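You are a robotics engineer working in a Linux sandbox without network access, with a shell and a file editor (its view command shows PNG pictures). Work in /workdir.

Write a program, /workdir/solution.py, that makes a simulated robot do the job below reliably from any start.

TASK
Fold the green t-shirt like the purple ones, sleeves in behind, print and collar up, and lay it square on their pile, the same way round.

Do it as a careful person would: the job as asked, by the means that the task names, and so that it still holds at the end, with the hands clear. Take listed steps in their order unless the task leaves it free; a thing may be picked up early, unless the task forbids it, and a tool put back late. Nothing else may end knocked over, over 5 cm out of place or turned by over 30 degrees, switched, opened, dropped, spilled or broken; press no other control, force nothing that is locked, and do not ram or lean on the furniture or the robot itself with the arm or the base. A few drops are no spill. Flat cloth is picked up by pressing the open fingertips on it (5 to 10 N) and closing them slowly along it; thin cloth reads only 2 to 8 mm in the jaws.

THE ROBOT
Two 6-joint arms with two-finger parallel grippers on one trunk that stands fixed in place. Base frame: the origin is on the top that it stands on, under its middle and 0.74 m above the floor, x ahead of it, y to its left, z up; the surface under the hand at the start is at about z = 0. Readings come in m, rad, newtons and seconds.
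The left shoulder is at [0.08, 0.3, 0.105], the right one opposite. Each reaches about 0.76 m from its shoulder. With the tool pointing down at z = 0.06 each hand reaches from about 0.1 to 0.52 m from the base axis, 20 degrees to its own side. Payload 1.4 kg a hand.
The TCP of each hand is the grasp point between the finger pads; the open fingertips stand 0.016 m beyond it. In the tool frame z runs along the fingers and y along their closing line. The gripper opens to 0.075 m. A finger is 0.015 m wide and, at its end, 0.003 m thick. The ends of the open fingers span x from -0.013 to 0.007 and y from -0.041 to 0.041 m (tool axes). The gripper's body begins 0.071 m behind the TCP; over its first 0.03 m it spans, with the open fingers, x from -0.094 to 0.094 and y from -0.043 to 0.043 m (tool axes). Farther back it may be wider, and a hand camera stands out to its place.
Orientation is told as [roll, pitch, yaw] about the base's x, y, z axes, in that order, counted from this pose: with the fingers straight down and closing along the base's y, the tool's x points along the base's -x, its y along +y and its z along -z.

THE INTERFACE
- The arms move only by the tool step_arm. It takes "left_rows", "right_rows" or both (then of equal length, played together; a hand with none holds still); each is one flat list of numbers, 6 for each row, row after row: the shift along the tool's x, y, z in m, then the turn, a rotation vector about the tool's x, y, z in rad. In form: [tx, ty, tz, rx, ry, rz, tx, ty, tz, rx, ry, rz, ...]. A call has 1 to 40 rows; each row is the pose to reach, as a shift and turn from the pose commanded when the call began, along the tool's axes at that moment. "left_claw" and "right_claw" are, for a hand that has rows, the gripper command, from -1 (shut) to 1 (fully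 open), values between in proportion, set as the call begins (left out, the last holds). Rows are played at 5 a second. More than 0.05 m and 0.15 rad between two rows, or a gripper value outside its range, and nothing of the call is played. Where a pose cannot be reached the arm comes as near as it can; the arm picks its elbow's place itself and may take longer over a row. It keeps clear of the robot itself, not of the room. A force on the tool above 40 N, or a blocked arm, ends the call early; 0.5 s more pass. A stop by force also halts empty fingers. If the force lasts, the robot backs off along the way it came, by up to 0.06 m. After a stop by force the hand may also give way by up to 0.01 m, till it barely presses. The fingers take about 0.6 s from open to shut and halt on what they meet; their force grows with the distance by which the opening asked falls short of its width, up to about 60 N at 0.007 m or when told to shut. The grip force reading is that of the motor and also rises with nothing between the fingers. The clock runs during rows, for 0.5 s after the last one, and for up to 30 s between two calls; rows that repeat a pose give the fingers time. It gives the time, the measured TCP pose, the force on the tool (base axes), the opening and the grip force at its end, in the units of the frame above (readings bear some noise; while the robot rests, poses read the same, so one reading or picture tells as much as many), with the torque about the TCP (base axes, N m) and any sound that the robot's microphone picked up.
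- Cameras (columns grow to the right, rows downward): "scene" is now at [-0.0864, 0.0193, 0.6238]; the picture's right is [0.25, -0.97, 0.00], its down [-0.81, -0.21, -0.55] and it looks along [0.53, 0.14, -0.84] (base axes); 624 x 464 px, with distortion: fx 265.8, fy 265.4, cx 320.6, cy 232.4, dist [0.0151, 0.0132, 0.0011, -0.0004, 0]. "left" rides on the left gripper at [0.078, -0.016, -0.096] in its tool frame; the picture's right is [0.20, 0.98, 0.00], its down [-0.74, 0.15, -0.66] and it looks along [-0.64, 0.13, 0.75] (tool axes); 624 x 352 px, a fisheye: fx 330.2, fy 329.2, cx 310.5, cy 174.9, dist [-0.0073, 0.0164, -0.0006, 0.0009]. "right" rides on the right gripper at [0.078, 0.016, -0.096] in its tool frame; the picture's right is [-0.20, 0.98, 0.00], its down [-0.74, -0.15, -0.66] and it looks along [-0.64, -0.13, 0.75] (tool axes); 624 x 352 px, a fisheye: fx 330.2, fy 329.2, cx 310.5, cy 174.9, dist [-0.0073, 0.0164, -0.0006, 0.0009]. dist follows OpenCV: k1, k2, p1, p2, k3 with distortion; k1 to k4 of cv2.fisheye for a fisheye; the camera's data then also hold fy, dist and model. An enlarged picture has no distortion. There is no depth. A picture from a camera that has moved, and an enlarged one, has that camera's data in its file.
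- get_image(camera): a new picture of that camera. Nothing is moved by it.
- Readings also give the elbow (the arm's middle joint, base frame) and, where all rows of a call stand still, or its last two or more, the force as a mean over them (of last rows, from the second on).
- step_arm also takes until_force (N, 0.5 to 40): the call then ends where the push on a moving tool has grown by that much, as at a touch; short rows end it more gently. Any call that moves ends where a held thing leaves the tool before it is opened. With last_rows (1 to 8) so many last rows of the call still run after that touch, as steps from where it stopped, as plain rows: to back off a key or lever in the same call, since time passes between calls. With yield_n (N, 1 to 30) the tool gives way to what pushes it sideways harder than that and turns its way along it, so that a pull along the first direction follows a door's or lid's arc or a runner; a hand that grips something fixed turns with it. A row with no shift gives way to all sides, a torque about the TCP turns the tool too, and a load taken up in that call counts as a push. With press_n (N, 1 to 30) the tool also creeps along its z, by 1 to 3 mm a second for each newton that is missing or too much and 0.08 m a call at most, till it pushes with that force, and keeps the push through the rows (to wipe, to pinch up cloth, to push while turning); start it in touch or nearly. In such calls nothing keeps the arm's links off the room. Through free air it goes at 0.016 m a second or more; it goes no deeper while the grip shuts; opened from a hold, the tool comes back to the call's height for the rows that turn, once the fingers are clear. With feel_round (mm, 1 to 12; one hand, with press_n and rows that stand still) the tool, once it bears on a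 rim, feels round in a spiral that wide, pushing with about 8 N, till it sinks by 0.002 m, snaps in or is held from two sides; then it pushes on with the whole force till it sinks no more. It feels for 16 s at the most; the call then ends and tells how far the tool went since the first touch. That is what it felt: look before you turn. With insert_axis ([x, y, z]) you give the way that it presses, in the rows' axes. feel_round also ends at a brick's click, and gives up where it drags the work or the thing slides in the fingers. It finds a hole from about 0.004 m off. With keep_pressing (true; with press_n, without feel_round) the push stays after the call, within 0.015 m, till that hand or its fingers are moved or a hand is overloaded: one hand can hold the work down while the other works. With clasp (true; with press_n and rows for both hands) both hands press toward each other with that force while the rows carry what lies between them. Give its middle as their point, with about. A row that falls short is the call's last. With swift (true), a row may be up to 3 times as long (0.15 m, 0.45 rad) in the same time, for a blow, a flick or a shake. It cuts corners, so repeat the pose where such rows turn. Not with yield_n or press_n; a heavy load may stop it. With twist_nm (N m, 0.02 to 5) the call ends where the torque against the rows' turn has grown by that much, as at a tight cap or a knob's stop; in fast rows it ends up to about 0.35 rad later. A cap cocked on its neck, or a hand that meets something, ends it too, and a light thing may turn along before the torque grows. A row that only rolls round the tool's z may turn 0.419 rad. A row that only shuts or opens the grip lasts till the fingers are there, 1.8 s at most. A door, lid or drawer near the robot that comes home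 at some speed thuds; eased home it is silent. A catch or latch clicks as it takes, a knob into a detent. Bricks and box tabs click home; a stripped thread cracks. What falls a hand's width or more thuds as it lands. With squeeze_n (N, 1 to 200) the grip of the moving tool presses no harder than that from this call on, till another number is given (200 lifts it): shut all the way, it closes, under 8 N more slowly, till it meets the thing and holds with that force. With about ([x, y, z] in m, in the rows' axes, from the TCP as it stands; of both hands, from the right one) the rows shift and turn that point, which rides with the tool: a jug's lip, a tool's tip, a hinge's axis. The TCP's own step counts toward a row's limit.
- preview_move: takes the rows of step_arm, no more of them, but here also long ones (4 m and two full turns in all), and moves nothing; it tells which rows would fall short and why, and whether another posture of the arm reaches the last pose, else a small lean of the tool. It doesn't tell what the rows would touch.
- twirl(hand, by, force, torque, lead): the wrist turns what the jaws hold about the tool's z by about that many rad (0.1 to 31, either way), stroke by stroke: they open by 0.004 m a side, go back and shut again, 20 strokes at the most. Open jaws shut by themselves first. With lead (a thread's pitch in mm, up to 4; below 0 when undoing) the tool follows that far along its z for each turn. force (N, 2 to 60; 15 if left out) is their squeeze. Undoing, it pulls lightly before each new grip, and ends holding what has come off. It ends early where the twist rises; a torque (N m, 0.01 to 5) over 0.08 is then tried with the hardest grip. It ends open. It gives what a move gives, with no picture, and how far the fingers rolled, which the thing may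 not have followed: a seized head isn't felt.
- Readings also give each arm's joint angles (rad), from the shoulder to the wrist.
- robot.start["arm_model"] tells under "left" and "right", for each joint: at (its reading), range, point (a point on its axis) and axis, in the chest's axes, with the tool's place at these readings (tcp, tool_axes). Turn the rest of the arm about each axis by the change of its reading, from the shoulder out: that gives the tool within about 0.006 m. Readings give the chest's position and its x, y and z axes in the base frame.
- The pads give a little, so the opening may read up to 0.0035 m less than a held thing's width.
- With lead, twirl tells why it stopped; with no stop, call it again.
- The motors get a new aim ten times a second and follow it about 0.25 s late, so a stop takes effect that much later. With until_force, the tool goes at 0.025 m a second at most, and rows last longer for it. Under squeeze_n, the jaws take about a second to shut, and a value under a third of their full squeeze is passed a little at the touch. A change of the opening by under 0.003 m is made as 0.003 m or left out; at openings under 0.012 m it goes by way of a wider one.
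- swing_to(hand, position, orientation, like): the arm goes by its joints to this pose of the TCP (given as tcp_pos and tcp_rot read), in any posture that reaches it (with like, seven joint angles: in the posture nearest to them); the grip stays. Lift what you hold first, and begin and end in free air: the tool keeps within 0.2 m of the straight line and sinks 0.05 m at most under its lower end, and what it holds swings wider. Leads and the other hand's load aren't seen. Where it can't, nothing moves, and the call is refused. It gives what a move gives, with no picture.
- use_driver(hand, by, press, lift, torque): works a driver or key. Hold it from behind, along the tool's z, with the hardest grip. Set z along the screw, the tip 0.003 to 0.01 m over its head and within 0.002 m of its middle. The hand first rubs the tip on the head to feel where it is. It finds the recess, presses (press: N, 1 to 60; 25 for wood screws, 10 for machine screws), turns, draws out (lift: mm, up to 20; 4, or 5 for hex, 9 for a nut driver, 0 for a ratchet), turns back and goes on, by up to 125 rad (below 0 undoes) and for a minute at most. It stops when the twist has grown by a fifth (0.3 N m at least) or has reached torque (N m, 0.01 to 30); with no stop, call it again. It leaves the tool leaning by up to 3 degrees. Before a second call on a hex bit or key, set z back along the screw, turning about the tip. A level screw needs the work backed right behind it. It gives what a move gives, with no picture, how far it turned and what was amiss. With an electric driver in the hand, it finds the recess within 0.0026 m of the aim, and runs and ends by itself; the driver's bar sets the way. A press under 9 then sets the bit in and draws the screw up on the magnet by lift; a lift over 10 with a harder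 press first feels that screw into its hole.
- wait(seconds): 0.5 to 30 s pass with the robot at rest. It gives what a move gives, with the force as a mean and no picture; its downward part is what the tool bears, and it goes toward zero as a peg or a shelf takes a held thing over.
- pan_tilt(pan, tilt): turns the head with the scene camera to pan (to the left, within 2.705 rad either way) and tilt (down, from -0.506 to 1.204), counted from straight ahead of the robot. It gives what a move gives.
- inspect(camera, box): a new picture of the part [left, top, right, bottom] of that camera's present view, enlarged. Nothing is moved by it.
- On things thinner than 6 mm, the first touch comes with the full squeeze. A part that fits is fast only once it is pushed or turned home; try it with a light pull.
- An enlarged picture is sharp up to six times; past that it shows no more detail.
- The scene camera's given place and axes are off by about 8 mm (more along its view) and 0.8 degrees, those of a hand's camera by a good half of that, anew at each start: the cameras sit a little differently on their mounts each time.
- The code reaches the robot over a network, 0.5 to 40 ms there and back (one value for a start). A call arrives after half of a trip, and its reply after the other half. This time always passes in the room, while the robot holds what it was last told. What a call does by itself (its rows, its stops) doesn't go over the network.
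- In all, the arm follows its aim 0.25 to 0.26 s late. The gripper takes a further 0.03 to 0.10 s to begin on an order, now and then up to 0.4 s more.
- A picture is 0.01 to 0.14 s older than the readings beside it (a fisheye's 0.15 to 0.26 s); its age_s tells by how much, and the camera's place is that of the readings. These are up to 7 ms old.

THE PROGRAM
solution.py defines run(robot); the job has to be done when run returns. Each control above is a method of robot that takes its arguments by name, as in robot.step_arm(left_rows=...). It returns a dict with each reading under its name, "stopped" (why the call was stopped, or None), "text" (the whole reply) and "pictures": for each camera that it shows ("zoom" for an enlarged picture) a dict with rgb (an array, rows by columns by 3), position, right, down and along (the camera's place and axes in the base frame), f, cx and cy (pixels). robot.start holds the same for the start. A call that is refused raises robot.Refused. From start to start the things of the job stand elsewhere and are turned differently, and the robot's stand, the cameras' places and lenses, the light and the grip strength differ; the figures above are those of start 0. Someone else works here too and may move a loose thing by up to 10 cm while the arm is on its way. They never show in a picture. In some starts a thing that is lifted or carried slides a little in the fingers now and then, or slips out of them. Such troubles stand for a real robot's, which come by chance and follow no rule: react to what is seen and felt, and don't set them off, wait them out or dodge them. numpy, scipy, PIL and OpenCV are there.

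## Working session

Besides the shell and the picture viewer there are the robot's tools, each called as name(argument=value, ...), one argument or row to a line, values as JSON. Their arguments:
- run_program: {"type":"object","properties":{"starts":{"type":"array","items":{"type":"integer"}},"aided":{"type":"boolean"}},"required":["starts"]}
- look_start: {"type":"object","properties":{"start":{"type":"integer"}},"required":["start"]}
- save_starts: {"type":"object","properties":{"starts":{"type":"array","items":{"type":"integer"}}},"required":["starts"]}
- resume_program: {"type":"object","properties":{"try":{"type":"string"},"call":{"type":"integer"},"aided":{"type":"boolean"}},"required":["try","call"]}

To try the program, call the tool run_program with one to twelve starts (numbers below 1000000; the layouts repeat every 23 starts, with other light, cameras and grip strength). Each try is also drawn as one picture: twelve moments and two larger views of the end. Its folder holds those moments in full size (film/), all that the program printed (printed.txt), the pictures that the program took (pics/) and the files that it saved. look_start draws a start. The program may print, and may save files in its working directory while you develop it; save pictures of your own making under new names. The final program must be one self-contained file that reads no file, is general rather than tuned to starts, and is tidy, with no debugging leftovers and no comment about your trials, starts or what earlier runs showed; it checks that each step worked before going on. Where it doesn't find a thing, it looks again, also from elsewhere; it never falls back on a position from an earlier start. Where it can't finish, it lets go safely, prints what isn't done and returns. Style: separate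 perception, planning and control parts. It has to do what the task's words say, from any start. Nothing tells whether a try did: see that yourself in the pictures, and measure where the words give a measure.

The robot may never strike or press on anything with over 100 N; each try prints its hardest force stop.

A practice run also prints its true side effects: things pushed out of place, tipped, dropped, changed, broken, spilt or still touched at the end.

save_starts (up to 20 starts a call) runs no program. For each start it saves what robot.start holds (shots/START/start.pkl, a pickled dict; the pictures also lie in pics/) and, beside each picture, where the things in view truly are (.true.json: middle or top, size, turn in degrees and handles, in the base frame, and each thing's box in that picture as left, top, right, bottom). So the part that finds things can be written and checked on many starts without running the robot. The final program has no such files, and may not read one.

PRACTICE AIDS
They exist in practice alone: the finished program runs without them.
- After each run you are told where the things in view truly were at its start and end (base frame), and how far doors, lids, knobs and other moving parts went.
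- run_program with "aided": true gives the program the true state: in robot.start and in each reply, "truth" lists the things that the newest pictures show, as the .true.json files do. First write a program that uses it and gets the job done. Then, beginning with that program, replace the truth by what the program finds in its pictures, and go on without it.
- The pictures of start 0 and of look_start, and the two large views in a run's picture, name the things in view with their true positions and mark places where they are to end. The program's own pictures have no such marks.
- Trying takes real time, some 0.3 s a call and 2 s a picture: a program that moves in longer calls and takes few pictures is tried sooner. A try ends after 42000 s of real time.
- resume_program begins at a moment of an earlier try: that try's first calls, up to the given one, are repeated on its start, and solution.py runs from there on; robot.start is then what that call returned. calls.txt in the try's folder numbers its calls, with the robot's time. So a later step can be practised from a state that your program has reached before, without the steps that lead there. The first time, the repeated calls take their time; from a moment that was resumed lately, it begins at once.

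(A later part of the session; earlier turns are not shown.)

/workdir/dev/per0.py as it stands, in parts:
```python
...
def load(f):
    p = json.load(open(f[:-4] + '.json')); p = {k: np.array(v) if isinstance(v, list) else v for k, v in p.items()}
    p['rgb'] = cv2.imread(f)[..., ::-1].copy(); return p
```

```bash
cd /workdir/dev; cat per.py exp2.py
```

```text
import cv2
from scipy.spatial import cKDTree

def unit(angle):
    return np.array([math.cos(angle), math.sin(angle), 0.0])

class Frame:
    """A place on the table: u runs from collar to hem, v to the left of that."""
    def __init__(self, origin, yaw):
        self.o, self.yaw = np.r_[origin[:2], 0.0], yaw
        self.u, self.v = unit(yaw), unit(yaw + math.pi / 2)

    def at(self, u, v, z=0.0):
        return self.o + u * self.u + v * self.v + np.array([0, 0, z])

    def local(self, p):
        d = np.asarray(p, float)[..., :2] - self.o[:2]
        return np.stack([d @ self.u[:2], d @ self.v[:2]], -1)

def project(pic, P):
    d = P - np.asarray(pic["position"])
    depth = np.maximum(d @ pic["along"], 1e-3)
    x, y = d @ pic["right"] / depth, d @ pic["down"] / depth
    if pic.get("model") == "fisheye":
        r = np.hypot(x, y) + 1e-9
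        t = np.arctan(r)
        s = t * (1 + sum(k * t ** (2 * i + 2) for i, k in enumerate(pic["dist"]))) / r
        x, y = x * s, y * s
    elif pic.get("dist") is not None:
        k1, k2, p1, p2, k3 = pic["dist"]
        r2 = np.minimum(x * x + y * y, 4.0)
        s = 1 + k1 * r2 + k2 * r2 ** 2 + k3 * r2 ** 3
        x, y = x * s + 2 * p1 * x * y + p2 * (r2 + 2 * x * x), y * s + p1 * (r2 + 2 * y * y) + 2 * p2 * x * y
    return np.stack([pic["cx"] + pic["f"] * x, pic["cy"] + pic.get("fy", pic["f"]) * y], -1)

class Plan:
    """A picture laid out on a level plane, as seen from above."""
    def __init__(self, pic, frame, u_range, v_range, z=0.003, cell=0.0015):
        self.frame, self.cell, self.z = frame, cell, z
        self.corner = np.array([u_range[1], v_range[1]])
        U, V = np.meshgrid(np.arange(u_range[1], u_range[0], -cell), np.arange(v_range[1], v_range[0], -cell), indexing="ij")
        self.U, self.V = U, V
        px = project(pic, frame.at(0, 0, z) + U[..., None] * frame.u + V[..., None] * frame.v).astype(np.float32)
        rgb = cv2.GaussianBlur(np.asarray(pic["rgb"], np.float32), (0, 0), 0.7)
        self.rgb = cv2.remap(rgb, px[..., 0], px[..., 1], cv2.INTER_LINEAR)
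        r, g, b = np.moveaxis(self.rgb, -1, 0)
        total = r + g + b + 15
        self.green = self.clean(((g - r) / total > 0.07) & ((g - b) / total > 0.03))
        self.purple = self.clean(((b - g) / total > 0.11) & ((r - g) / total > 0.01))
        self.wood = self.clean(((r - g) / total > 0.06) & ((g - b) / total > 0.02))

    @staticmethod
    def clean(mask):
        return cv2.morphologyEx(mask.astype(np.uint8), cv2.MORPH_OPEN, np.ones((3, 3), np.uint8)) > 0

    def outline(self, mask):
        """The outline of the mask's largest piece, as (u, v) points."""
        found = cv2.findContours(mask.astype(np.uint8), cv2.RETR_EXTERNAL, cv2.CHAIN_APPROX_NONE)[0]
        if not found:
            return np.zeros((0, 2))
        return self.corner - max(found, key=cv2.contourArea)[:, 0, ::-1] * self.cell

HALF_SHIRT = np.array([(0.0, 0.0), (-0.003, 0.03), (-0.016, 0.057), (-0.004, 0.075), (0.031, 0.165), (0.099, 0.279), (0.112, 0.281), (0.204, 0.223), (0.188, 0.1825), (0.484, 0.1825)])
TABLE = Frame(np.zeros(2), 0.0)

def trace(polygon, step=0.002):
    points = []
    for a, b in zip(polygon, np.roll(polygon, -1, 0)):
        n = max(1, int(np.linalg.norm(b - a) / step))
        points.append(a + np.outer(np.arange(n) / n, b - a))
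    return np.vstack(points)

def fit_shirt(points):
    """Fit the flat shirt's outline to outline points: its frame, scale and the share of points that fit."""
    model = trace(np.vstack([HALF_SHIRT, HALF_SHIRT[:0:-1] * [1, -1]])) @ [1, 1j]
    seen = points[::2] @ [1, 1j]
    tree = cKDTree(np.c_[model.real, model.imag])
    best = None
    for yaw in np.arange(0, 2 * math.pi, math.pi / 4):
        a = np.exp(1j * yaw)
        b = seen.mean() - a * model.mean()
        for k in range(60):
            local = (seen - b) / a
            dist, index = tree.query(np.c_[local.real, local.imag])
            w = 1 / (1 + (dist / max(0.004, 0.05 * 0.85 ** k)) ** 2) ** 2
            m, s = model[index], seen
            m0, s0 = np.average(m, weights=w), np.average(s, weights=w)
            a = np.sum(w * (s - s0) * np.conj(m - m0)) / np.sum(w * abs(m - m0) ** 2)
            if k < 20:
                a /= abs(a)
            b = s0 - a * m0
        share = np.mean(dist < 0.006)
        if best is None or share > best[2]:
            best = Frame(np.array([b.real, b.imag]), float(np.angle(a))), abs(a), share
    return best

def fingertip_offset(pic, tcp, R, gap):
    """How far, in tool axes, the hand camera sits from its given place, told from where it shows the fingertips."""
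    tips = tcp + np.array([[0.007, y * (gap / 2 + 0.0015), 0.016] for y in (-1, 1)]) @ R.T
    expected = project(pic, tips)
    value = cv2.GaussianBlur(np.asarray(pic["rgb"], np.float32).max(axis=2), (0, 0), 1.0)
    found = []
    for x, y in expected.astype(int):
        patch = value[y - 35:y + 45, x - 32:x + 32]
        if patch.shape != (80, 64):
            return None
        dark = patch < 0.5 * (np.percentile(patch, 3) + np.median(patch[:25]))
        labels = cv2.connectedComponents(dark.astype(np.uint8))[1]
        rows, cols = np.nonzero(labels == np.bincount(labels[-1], minlength=2)[1:].argmax() + 1)
        if len(rows) == 0 or rows.min() == 0:
            return None
        found.append([x - 32 + cols[rows <= rows.min() + 3].mean(), y - 35 + rows.min()])
    miss = np.array(found) - expected
    if np.linalg.norm(miss[0] - miss[1]) > 10:
        return None
    dx, dy = miss.mean(axis=0) * np.linalg.norm(tips.mean(axis=0) - pic["position"]) / pic["f"]
    return -R.T @ (dx * np.asarray(pic["right"]) + dy * np.asarray(pic["down"]))

NECKS = [(0.088,0.047),(0.106,0.025),(0.093,-0.005),(0.077,0.047),(0.081,-0.033),(0.101,0.018),(0.084,0.036),(0.081,0.028),(0.092,0.043),(0.094,0.024),(0.144,-0.384),(0.102,-0.05),(0.087,-0.013),(0.084,0.043),(0.075,-0.033),(0.094,0.059),(0.094,0.014),(0.093,-0.028),(0.087,0.073),(0.088,-0.01),(0.088,0.063),(0.078,-0.027),(0.099,0.03)]
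rad = math.radians
SIGN = {'left': 1, 'right': -1}
def green(r):
    return [t for t in r['truth'] if 'green' in t['name']][0]
def purple(r):
    t = max([t for t in r['truth'] if 'purple' in t['name']], key=lambda t: t['centre'][2])
    return Frame(np.array(t['centre']), rad(t['yaw'] - 90))
def layout(robot):
    n = np.array(green(robot.start)['neck'][:2])
    return int(np.argmin([np.linalg.norm(n - x) for x in NECKS]))
def truth_frame(r):
    t = green(r); c = np.array(t['own_corners']); n = np.array(t['neck']); h = (c[0] + c[1]) / 2
    return Frame(n, math.atan2(h[1] - n[1], h[0] - n[0]))
def look(g, tag, box=(0.0, 0.66, -0.36, 0.56)):
    P = np.array([[x, y, 0] for x in box[:2] for y in box[2:]])
    u, v = project(g.scene, P).T
    r = g.robot.inspect(camera='scene', box=[int(max(0, u.min())), int(max(0, v.min())), int(min(623, u.max())), int(min(463, v.max()))])
    t = [t for t in r.get('truth', []) if 'green' in t['name']]
    if t:
        g.truth = t = t[0]; F = g.F
        log('LOOK', tag, 'own', F.local(t['own_corners']).round(3).tolist(), 'neck', F.local(t['neck']).round(3), 'top', t['top_z'])
    return r['pictures']['zoom']
def head(g, pan, tilt):
    g.robot.pan_tilt(pan=pan, tilt=tilt)
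    g.scene = g.robot.get_image(camera='scene')['pictures']['scene']
def seen(g, tag):
    """green outline in true base coordinates (similarity taken from the first fit)"""
    P = Plan(look(g, tag), TABLE, (-0.05, 0.7), (-0.45, 0.62))
    o = P.outline(P.green)
    if not hasattr(g, 'cal'):
        g.cal = fit_shirt(o)[:2]
    l = g.cal[0].local(o) / g.cal[1]
    return g.F.o[:2] + np.outer(l[:, 0], g.F.u[:2]) + np.outer(l[:, 1], g.F.v[:2])
def box_of(o, F):
    """rectangle around an outline, turned least from F: frame at the middle of its near edge, length, width"""
    (cx, cy), _, a = cv2.minAreaRect((o * 1000).astype(np.float32))
    yaw = F.yaw + (rad(a) - F.yaw + math.pi / 4) % (math.pi / 2) - math.pi / 4
    l = Frame(np.zeros(2), yaw).local(o); lo, hi = l.min(0), l.max(0)
    return Frame(Frame(np.zeros(2), yaw).at(lo[0], (lo[1] + hi[1]) / 2), yaw), hi[0] - lo[0], hi[1] - lo[1]
HAND = np.array([(0.094, 0.03, -0.09), (0.094, -0.03, -0.09), (-0.094, 0.043, -0.071), (-0.094, -0.043, -0.071), (0.0, 0.043, -0.071), (0.0, -0.043, -0.071)]) - TIP
def hand_clear(g, p, R):
    pts = p + HAND @ R.T
    over = np.all(np.abs(g.pile.local(pts)) < [0.14, 0.125], axis=1)
    return (pts[:, 2] - np.where(over, 0.045, 0.0)).min()
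def choose(g, s, p, yaw, tilt0=0.0, swing=(0, 0.15, -0.15, 0.3, -0.3, 0.45, -0.45), check=True):
    arm = g.arms[s]
    for _, d, t in sorted((2 * abs(d) + abs(t - tilt0), d, t) for d in swing for t in np.arange(-0.64, 1.3, 0.08)):
        R = lean(yaw + d, t)
        if hand_clear(g, p, R) < 0.008: continue
        q, pp, Rq = arm.chain.nearest(p, R)
        if np.linalg.norm(pp - p) > 0.002 or np.linalg.norm(rotvec(R.T @ Rq)) > 0.02 or q[2] < 0.62: continue
        if check:
            b = arm.chain.point[0] - p; b[2] = 0; b *= 0.012 / np.linalg.norm(b)
            qs = [arm.chain.nearest(p + b + h * UP, R, q)[0] for h in (0.07, 0.03, 0.0)]
            if 'fall short' in g.robot.preview_move(**{s + '_rows': arm.rows(qs)})['text']: continue
        log('choose', s, p.round(3), 'd %.2f tilt %.2f' % (d, t))
        return R
    raise Blocked('no pose %s %s' % (s, p.round(3)))
class Grasp:
    """corner: where it is thought to be; normals: azimuths of its two edges; inner: the inner finger's place from the corner; out: azimuth toward the outer finger"""
    def __init__(self, corner, normals, inner, out, R, gap=0.036, thick=0.002, dip=0.07):
        self.corner, self.normals, self.inner, self.gap, self.thick = np.array(corner, float), normals, inner, gap, thick
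        n = R[:, 1] * [1, 1, 0]; n /= np.linalg.norm(n); self.n = n * np.sign(n @ unit(out))
        self.R = rot(dip * np.cross(UP, self.n)) @ R
    def centre(self):
        return self.corner + self.inner + self.n * self.gap / 2
def find_corner(g, s, G, z, size=0.05):
    arm = g.arms[s]; pic = dict(g.robot.get_image(camera=s)['pictures'][s])
    o = fingertip_offset(pic, arm.pos - arm.R @ TIP, arm.R, arm.gap)
    if not hasattr(arm, 'offs'): arm.offs = []
    if o is not None: arm.offs.append(o)
    if arm.offs: pic['position'] = pic['position'] + arm.R @ np.median(arm.offs, axis=0)
    P = Plan(pic, Frame(G.corner, 0.0), (-size, size), (-size, size), z=z + G.thick, cell=0.001)
    N = np.array([unit(a)[:2] for a in G.normals]); pts = np.stack([P.U, P.V], -1)[P.green & (np.hypot(P.U, P.V) < size)]
    if len(pts) < 200: log('NO GREEN'); return G.corner
    if len(N) == 1:
        t = pts @ [-N[0, 1], N[0, 0]]; d = N[0] * np.percentile((pts @ N[0])[abs(t) < 0.03], 99.5)
    else:
        d = np.linalg.solve(N, np.sort(pts @ N.T, axis=0)[-12])
    log('corner', s, 'off', (d * 1000).round())
    return G.corner + np.r_[d, 0]
def pinch(g, grasps, force=6.0, tag=''):
    gaps = {s: G.gap for s, G in grasps.items()}
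    g.move({s: [(G.centre() + 0.07 * UP, G.R), (G.centre() + (0.028 + G.thick) * UP, G.R)] for s, G in grasps.items()}, tag + ' above', gap=gaps, squeeze_n=200)
    for s, G in grasps.items(): G.corner = find_corner(g, s, G, G.corner[2] + 0.002)
    todo = dict(grasps)
    for attempt in range(2):
        g.move({s: [(G.centre() + (0.02 + G.thick) * UP, G.R)] for s, G in todo.items()}, tag + ' corr')
        g.move({s: [(G.centre() + 0.001 * UP, G.R)] for s, G in todo.items()}, tag + ' down', speed=0.028)
        g.play({s: g.arms[s].aims([g.arms[s].q], -force * UP) for s in todo}, tag + ' push')
        if attempt: break
        for s, G in list(todo.items()):
            arm = g.arms[s]; G.corner = find_corner(g, s, G, arm.pos[2] - 0.01 * abs(arm.R[2, 0]))
            e = (G.centre() - arm.pos) * [1, 1, 0]
            if abs(e @ G.n) < 0.005 and np.linalg.norm(e) < 0.009: del todo[s]
        if not todo: break
        g.move({s: [(g.arms[s].pos + 0.018 * UP, G.R)] for s, G in todo.items()}, tag + ' again')
    aims = {}
    for s, G in grasps.items():
        a = g.arms[s]; aims[s] = a.aims(a.joints([(a.pos - G.n * G.gap / 2, G.R)]), -force * UP, 4)[1:]
        G.before = a.pos.copy()
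    g.play(aims, tag + ' shut', gap=0.0, squeeze_n=60)
    log('PINCH', tag, *['%s gap %.4f moved %.0f' % (s, g.arms[s].gap, 1000 * (G.before - g.arms[s].pos) @ G.n) for s, G in grasps.items()])
    if min(g.arms[s].gap for s in grasps) < 0.0005: raise Blocked('empty ' + tag)
def pose(yaw, tilt, roll):
    return np.array([yaw, tilt, roll], float)
def curve(starts, ends, height, power, n, part=(0.0, 1.0)):
    """starts, ends: side -> point; returns side -> points"""
    out = {s: [] for s in ends}
    for t in np.linspace(*part, n + 1)[1:]:
        c = math.cos(math.pi * t); sn = max(0.0, math.sin(math.pi * t)); k = (abs(c) ** power + sn ** power) ** (-1 / power)
        for s in ends: out[s].append(starts[s] + (ends[s] - starts[s]) * (1 - k * c) / 2 + height * k * sn * UP)
    return out
def track(g, points, turns, tag):
    """points: side -> list; turns: side -> list of orientations spread evenly along it"""
    paths = {}
    for s, ps in points.items():
        Rs = [g.arms[s].R] + turns[s]; paths[s] = []
        for i, p in enumerate(ps):
            x = (i + 1) / len(ps) * (len(Rs) - 1); k = min(int(x), len(Rs) - 2)
            paths[s].append((p, blend(Rs[k], Rs[k + 1], x - k)))
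    g.follow(paths, tag)
def arch(g, ends, height, power, tag, step=0.025, land=0.012):
    n = 2 * max(4, int(max(np.linalg.norm(p - g.arms[s].pos) for s, (p, R) in ends.items()) * 0.75 / step))
    pts = curve({s: g.arms[s].pos for s in ends}, {s: p + land * UP for s, (p, R) in ends.items()}, height - land / 2, power, n)
    for s in pts: pts[s] += [pts[s][-1] - land * k / 3 * UP for k in (0, 1, 2, 3)]
    track(g, pts, {s: [R] for s, (p, R) in ends.items()}, tag)
def release(g, sweeps, gap=0.03, tag=''):
    g.grip(list(sweeps), gap, tag + ' open', squeeze_n=200)
    g.move({s: [(g.arms[s].pos + d + 0.003 * UP, g.arms[s].R), (g.arms[s].pos + 1.3 * d + 0.035 * UP, g.arms[s].R), (g.arms[s].pos + 1.3 * d + 0.08 * UP, g.arms[s].R)] for s, d in sweeps.items()}, tag + ' up', speed=0.12)
PARK = {'left': (np.array([0.34, 0.40, 0.14]), lean(0.3, 0.25)), 'right': (np.array([0.33, -0.38, 0.12]), lean(-0.25, 0.2))}
def park(g, sides=SIDES):
    g.move({s: [PARK[s]] for s in sides}, 'park')
HALF = 0.1075
def fold_sleeve(g, s, V, first):
    F, sg, D = g.F, SIGN[s], V['D']
    c = np.array(g.truth['own_corners'][3 if sg > 0 else 2]); c[2] = 0
    inner = 0.005 * F.u - sg * D * F.v
    G = Grasp(c, (F.yaw + sg * rad(58), F.yaw + sg * rad(150)), inner, F.yaw + sg * math.pi / 2, choose(g, s, c + inner + sg * 0.018 * F.v, F.yaw, -0.1), V['gap'])
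    pinch(g, {s: G}, tag='sleeve')
    d = 0.285 - D - HALF
    p1 = g.arms[s].pos - sg * (2 * d - V['slack']) * F.v + (0.008 if first else 0.014) * UP
    arch(g, {s: (p1, lean(F.yaw, 0))}, d, V['power'], 'sleeve')
    release(g, {s: -sg * V['sweep'] * F.v}); park(g, [s]); look(g, 'sleeve ' + s)
def strip_axis(o, F):
    l = F.local(o); us = np.arange(0.04, 0.30, 0.02)
    e = np.array([(lambda v: (v.min(), v.max()))(l[abs(l[:, 0] - u) < 0.005, 1]) for u in us])
    k, b = np.polyfit(us, e.mean(1), 1)
    S = Frame(F.at(0, b), F.yaw + math.atan(k)); l = S.local(o)
    return Frame(S.at(l[abs(l[:, 1]) < 0.015, 0].min(), 0), S.yaw), np.diff(e).mean()
def widths(o, S, top=0.48):
    l = S.local(o); out = []
    for u in np.arange(0.04, top, 0.06):
        v = l[abs(l[:, 0] - u) < 0.005, 1]; out.append((round(v.max() * 1000), round(v.min() * 1000)) if len(v) else None)
    return out
def fold_hem(g, s, V):
    o = seen(g, 'before hem'); S, W = strip_axis(o, g.F); sg = SIGN[s]; l = S.local(o); D = V['hD']
    log('STRIP', round(W, 3), widths(o, S))
    c = S.at(*l[np.argmax(l @ [0.35, sg])])
    inner = -0.008 * S.u - sg * D * S.v
    G = Grasp(c, (S.yaw + sg * rad(20), S.yaw + sg * rad(115)), inner, S.yaw + sg * math.pi / 2, choose(g, s, c + inner + sg * 0.018 * S.v, S.yaw, 0.3), V['gap'])
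    pinch(g, {s: G}, tag='hem')
    err = G.corner - c; d = 0.1825 - 0.9 * D - HALF
    p1 = S.at(0.484 - 0.02, sg * (HALF - d + 0.004 - V['over'])) + err; p1[2] = g.arms[s].pos[2] + 0.006
    arch(g, {s: (p1, choose(g, s, p1, S.yaw, 0.3, check=False))}, d + V['high'], V['power'], 'hem')
    release(g, {s: -sg * V['sweep'] * S.v}); park(g, [s])
def half_fold(g, V):
    o = seen(g, 'strip'); S, W = strip_axis(o, g.F); l = S.local(o); gr = {}; c0 = {}
    log('STRIP', round(W, 3), widths(o, S))
    for s, sg in SIGN.items():
        m = l[(l[:, 0] > 0.43) & (sg * l[:, 1] > 0.03)]
        c0[s] = c = S.at(np.percentile(m[:, 0], 70), sg * (sg * m[:, 1]).max())
        inner = -V['bu'] * S.u - sg * V['bD'] * S.v
        gr[s] = Grasp(c, (S.yaw, S.yaw + sg * math.pi / 2), inner, S.yaw + sg * math.pi / 2, choose(g, s, c + inner + sg * 0.02 * S.v, S.yaw - sg * V['byaw'], 0.3), V['bgap'], 0.005)
    pinch(g, gr, tag='half')
    at = {s: g.arms[s].pos.copy() for s in SIDES}; mid = (at['left'] + at['right']) / 2; w = np.linalg.norm(at['left'] - at['right']) / 2
    d = (0.484 - 2 * V['bu']) / 2; out = V['drag']
    pts = curve(at, {s: p - 2 * d * S.u + 2 * out * S.u for s, p in at.items()}, d + 0.01, V['bpower'], 12, (0, 0.5))
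    track(g, pts, {s: [lean(S.yaw - sg * 0.55, 0.55, sg * V['broll'] * 0.35)] for s, sg in SIGN.items()}, 'raise')
    o = seen(g, 'raised'); neck = np.array(g.truth['neck']); log('neck moved', S.local(neck).round(3))
    end = neck + (V['bu'] - 0.004) * S.u + np.mean([gr[s].corner - c0[s] for s in SIDES], axis=0) * 0.5; end[2] = 0.024
    at = {s: g.arms[s].pos.copy() for s in SIDES}; pts = {}
    for s, sg in SIGN.items():
        e = end + sg * w * S.v; h = at[s][2] - end[2]; top = at[s] - h * UP
        pts[s] = curve({s: 2 * top - e}, {s: e + 0.01 * UP}, h - 0.005, V['bpower'], 12, (0.5, 1))[s]; pts[s] += [e + 0.005 * UP, e]
    track(g, pts, {s: [lean(S.yaw - sg * 0.8, 0.3, sg * V['broll'])] for s, sg in SIGN.items()}, 'lay')
    look(g, 'laid')
    release(g, {s: sg * V['bsweep'] * S.v for s, sg in SIGN.items()}); park(g)
def run(robot):
    import time, traceback; t0 = time.time()
    try: main(robot)
    except Exception as e:
        log(traceback.format_exc()); print('ERR', repr(e)[:200])
    print(round(time.time() - t0))
def begin(robot):
    g = Rig(robot); g.F = truth_frame(robot.start); g.pile = purple(robot.start)
    park(g); head(g, 0.1, 1.0); seen(g, 'start')
    return g
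```

```bash
cd /workdir/dev; cat e8.py; cat fake.py; cat mm.py tv.py wm.py
```

```text
def packet(g, tag):
    o = seen(g, tag); S, L, W = box_of(o, g.F); log('PACKET', tag, S.o.round(3), round(math.degrees(S.yaw), 1), round(L, 3), round(W, 3), widths(o, S, L))
    return o, S, L, W
def one_hand(g, V):
    o, S, L, W = packet(g, 'packet'); s = 'left'; far = V['next'] == 'fold'
    l = S.local(o); mid = l[abs(l[:, 1]) < 0.015, 0]; k = 1 if far else -1; a = S.yaw + (0 if far else math.pi)
    c = S.at(mid.max() if far else mid.min(), 0)
    R = choose(g, s, c, S.yaw - math.pi / 2, 0.0)
    pinch(g, {s: Grasp(c, (a,), -k * 0.04 * S.u, a, R, 0.05, 0.008)}, tag='one')
    g.move({s: [(S.at(L / 2, 0.0, 0.26), lean(-0.9, 0.7))]}, 'lift', speed=0.12)
    look(g, 'hang')
    g.move({s: [(S.at(L / 2, 0, 0.2), lean(-0.9, 0.6)), (S.at(-0.03 if far else L + 0.03, 0, 0.025), lean(S.yaw - math.pi / 2, 0.2))]}, 'lay', speed=0.12)
    release(g, {s: -k * 0.03 * S.u}, 0.04); park(g); packet(g, 'end')
def page_turn(g, V):
    o, S, L, W = packet(g, 'packet'); D = 0.035; gr = {}; P = g.pile
    for s, k in (('left', 1), ('right', -1)):
        c = S.at(L if k > 0 else 0.01, -W / 2); inner = -k * 0.022 * S.u + D * S.v
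        R = choose(g, s, c + inner - 0.02 * S.v, S.yaw - k * 0.35, 0.4)
        gr[s] = Grasp(c, (S.yaw + (0 if k > 0 else math.pi), S.yaw - math.pi / 2), inner, S.yaw - math.pi / 2, R, 0.046, 0.008)
    pinch(g, gr, tag='page')
    at = {s: g.arms[s].pos.copy() for s in SIDES}; d = W - D; half = np.linalg.norm(at['left'] - at['right']) / 2
    if V['next'] == 'page':
        pts = curve(at, at, d + 0.02, 1.2, 10, (0, 0.5)); 
        track(g, pts, {'left': [lean(-0.5, 0.8, -0.3)], 'right': [lean(0.5, 0.5, 0.3)]}, 'raise'); look(g, 'hang')
        g.move({s: [(at[s] + (d + 0.02) * S.v + 0.025 * UP, lean(-0.1, 0.4) if s == 'left' else lean(0.3, 0.3, 0.3))] for s in SIDES}, 'lay', speed=0.12)
        release(g, {s: 0.03 * S.v for s in SIDES}, 0.04)
    else:
        pts = curve(at, {s: p + 2 * d * S.v for s, p in at.items()}, d + 0.01, 1.3, 10, (0, 0.5))
        track(g, pts, {'left': [lean(-0.3, 0.6, -0.2)], 'right': [lean(0.8, 0.6, 0.6)]}, 'raise'); look(g, 'hang')
        v = next(v for v in np.arange(0.07, -0.12, -0.005) if np.linalg.norm(P.at(-half, v)[:2] - [0.06, -0.3]) < 0.70); log('v', v)
        g.move({'left': [(P.at(half, v - 0.03, 0.11), lean(P.yaw, 0.5)), (P.at(half, v, 0.065), lean(P.yaw, 0.5))], 'right': [(P.at(-half, v - 0.03, 0.11), lean(1.1, 0.9, 1.2)), (P.at(-half, v, 0.065), lean(1.15, 1.0, 1.4))]}, 'lay', speed=0.12)
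        look(g, 'laid')
        release(g, {'left': 0.02 * P.v, 'right': 0 * P.v}, 0.04)
    park(g); packet(g, 'end')
def main(robot):
    k = layout(robot); g = begin(robot)
    V = dict(gap=0.036, D=0.03, slack=0.004, power=1.4, sweep=0.025 * (k % 2), hD=0.028, over=(0.0, 0.012, 0.024)[k % 3], high=0.0, bu=0.02, bD=0.03, bgap=0.04, byaw=0.3, drag=0.14, bpower=1.3,
             broll=(1.7, 1.7, 1.7, 0.8)[k % 4], bsweep=0.02 * (k // 2 % 2), next={0: 'fold', 1: 'collar', 2: 'page', 3: 'page', 4: 'pile', 5: 'pile', 6: 'fold', 7: 'collar', 8: 'page', 9: 'pile', 11: 'pile', 12: 'page'}[k])
    log(k, V)
    for s in ('right', 'left'): fold_sleeve(g, s, V, s == 'right')
    for s in ('right', 'left'): fold_hem(g, s, V)
    half_fold(g, V)
    (one_hand if V['next'] in ('fold', 'collar') else page_turn)(g, V)
"""Kinematic stand-in for the robot: checks rows, reach and code paths offline."""
import pickle, json, sys, math, numpy as np, importlib.util, os
sys.path.insert(0,'/workdir/dev')
from kin import *
class Fake:
    class Refused(Exception): pass
    def __init__(self,k):
        self.start=pickle.load(open(f'/workdir/shots/{k}/start.pkl','rb'))
        self.truth=json.load(open(f'/workdir/shots/{k}/pics/000_scene.true.json'))['things']; self.start['truth']=self.truth
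        self.ch={s:Chain(self.start['arm_model'][s],np.array(self.start['chest position'])) for s in('left','right')}
        for c in self.ch.values(): c.tcp=c.tcp-c.tool@TIP
        self.q={s:c.at.copy() for s,c in self.ch.items()}; self.cmd=dict(self.q); self.t=0; self.gap={'left':.075,'right':.075}
    def reply(self):
        r=dict(stopped=None,text='',clock=self.t,truth=self.truth,pictures=dict(self.start['pictures'],zoom=self.start['pictures']['scene']))
        for s,c in self.ch.items():
            p,R=c.forward(self.q[s])[:2]
            r[s+'_tcp_pos']=p.round(4).tolist(); r[s+'_tcp_rot']=Rotation.from_matrix(R@DOWN).as_euler('xyz').tolist()
            r[s+'_joint angles']=np.insert(self.q[s],2,0).tolist(); r[s+'_finger_gap']=max(self.gap[s],0.003); r[s+'_ft_force']=[0,0,0]
        return r
    def step_arm(self,**a):
        PL=np.array([0.005, 0.022, 0.016, 0.019, 0.015, 0.012])
        for s,c in self.ch.items():
            if s+'_rows' not in a: continue
            rows=np.array(a[s+'_rows']).reshape(-1,6); n=len(rows); assert n<=40
            if s+'_claw' in a: self.gap[s]=(a[s+'_claw']+1)*0.0375
            p0,R0=c.forward(self.cmd[s])[:2]; pp,RR=p0,R0
            for w in rows:
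                p,R=p0+R0@w[:3],R0@rot(w[3:])
                k=3 if a.get('swift') else 1
                assert np.linalg.norm(p-pp)<=0.05*k and np.linalg.norm(rotvec(R.T@RR))<=0.15*k,'step'
                pp,RR=p,R
                self.cmd[s],e=c.solve(p,R,self.cmd[s],margin=0.0)
                if e>0.002: print('short',s,p.round(3),round(e,3))
                q=np.clip(self.q[s],self.cmd[s]-PL,self.cmd[s]+PL)
                pq,Rq=c.forward(q)[:2]
                if (pq+0.016*Rq[:,2])[2]>-0.003: self.q[s]=q
        self.t+=n*0.2+0.5
        return self.reply()
    def pan_tilt(self,**a): return self.reply()
    get_image=inspect=wait=pan_tilt
    def preview_move(self,**a): return dict(text='every row is in reach')
if __name__=='__main__':
    os.chdir('/tmp')
    for k in map(int,sys.argv[1:]):
        spec=importlib.util.spec_from_file_location('sol','/workdir/solution.py'); m=importlib.util.module_from_spec(spec); spec.loader.exec_module(m)
        f=Fake(k); m.run(f); print(k,'sim time',f.t)
"""montage: mm.py cols width run:idx,idx ... (idx into the sorted zoom pictures; a:b ranges)"""
import sys,glob,cv2,numpy as np,os
cols,w=int(sys.argv[1]),int(sys.argv[2]); ims=[]
for a in sys.argv[3:]:
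    run,_,sel=a.partition(':'); r,_,st=run.partition('/')
    d=glob.glob('/workdir/runs/%s_*%s'%(r,st) if st else '/workdir/runs/%s_*'%r)
    d=[x for x in d if not st or x.endswith('start'+st)][0]
    fs=[f for f in sorted(glob.glob(d+'/pics/*.png')) if not os.path.basename(f).startswith('000') and 'scene' not in f]
    if sel:
        o=[]
        for x in sel.split(','):
            if '..' in x:
                i,j=x.split('..'); o+=fs[int(i) if i else None:int(j) if j else None]
            else: o.append(fs[int(x)])
        fs=o
    for f in fs:
        im=cv2.imread(f); im=cv2.resize(im,None,fx=w/im.shape[1],fy=w/im.shape[1],interpolation=cv2.INTER_AREA)
        cv2.putText(im,st+' '+os.path.basename(f)[:3],(4,16),0,0.55,(0,0,0),3); cv2.putText(im,st+' '+os.path.basename(f)[:3],(4,16),0,0.55,(0,255,255),1); ims.append(im[:int(w*0.8),:w])
h=max(i.shape[0] for i in ims)
ims=[np.pad(i,((0,h-i.shape[0]),(0,w-i.shape[1]),(0,0))) for i in ims]
while len(ims)%cols: ims.append(np.zeros((h,w,3),np.uint8))
cv2.imwrite('/workdir/pics/m.png',np.vstack([np.hstack(ims[i:i+cols]) for i in range(0,len(ims),cols)]))
"""top views: tv.py cols z x0,x1,y0,y1 scale run/start:idx,..."""
import sys,glob,os
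from per0 import *
cols=int(sys.argv[1]); z=float(sys.argv[2]); x0,x1,y0,y1=map(float,sys.argv[3].split(',')); res=0.001/float(sys.argv[4]); ims=[]
for a in sys.argv[5:]:
    run,_,sel=a.partition(':'); r,_,sts=run.partition('/')
    ds=sorted(glob.glob('/workdir/runs/%s_*'%r),key=lambda d:(len(d),d))
    if sts: ds=[x for x in ds if x.split('start')[-1] in sts.split(',')]
    for d in ds:
        fs=[f for f in sorted(glob.glob(d+'/pics/*zoom.png'))]
        for x in sel.split(','):
            try: f=fs[int(x)]
            except IndexError: continue
            im=top(load(f),z,x1,x0,y1,y0,res)[...,::-1].copy()
            for gx in np.arange(-1,1,0.1):
                for gy in np.arange(-1,1,0.1): cv2.circle(im,(int((y1-gy)/res),int((x1-gx)/res)),1,(255,255,255),-1)
            t=d.split('start')[-1]+' '+os.path.basename(f)[:3]
            cv2.putText(im,t,(4,16),0,0.55,(0,0,0),3); cv2.putText(im,t,(4,16),0,0.55,(0,255,255),1); ims.append(im)
while len(ims)%cols: ims.append(np.zeros_like(ims[0]))
cv2.imwrite('/workdir/pics/m.png',np.vstack([np.hstack(ims[i:i+cols]) for i in range(0,len(ims),cols)]))
"""wrist montage: wm.py cols run/starts:idx"""
import sys,glob,os
from per0 import *
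cols=int(sys.argv[1]); ims=[]
for a in sys.argv[2:]:
    run,_,sel=a.partition(':'); r,_,sts=run.partition('/')
    for st in sts.split(','):
        fs=[f for f in sorted(glob.glob('/workdir/runs/%s_start%s/pics/*.png'%(r,st))) if f.endswith(('left.png','right.png')) and not os.path.basename(f).startswith('000')]
        for x in sel.split(','):
            if int(x)>=len(fs): continue
            f=fs[int(x)]; im=cv2.imread(f)[60:352,130:500].copy()
            t=st+' '+os.path.basename(f)[:5]; cv2.putText(im,t,(4,16),0,0.55,(0,0,0),3); cv2.putText(im,t,(4,16),0,0.55,(0,255,255),1); ims.append(im)
while len(ims)%cols: ims.append(np.zeros_like(ims[0]))
cv2.imwrite('/workdir/pics/m.png',np.vstack([np.hstack(ims[i:i+cols]) for i in range(0,len(ims),cols)]))
```

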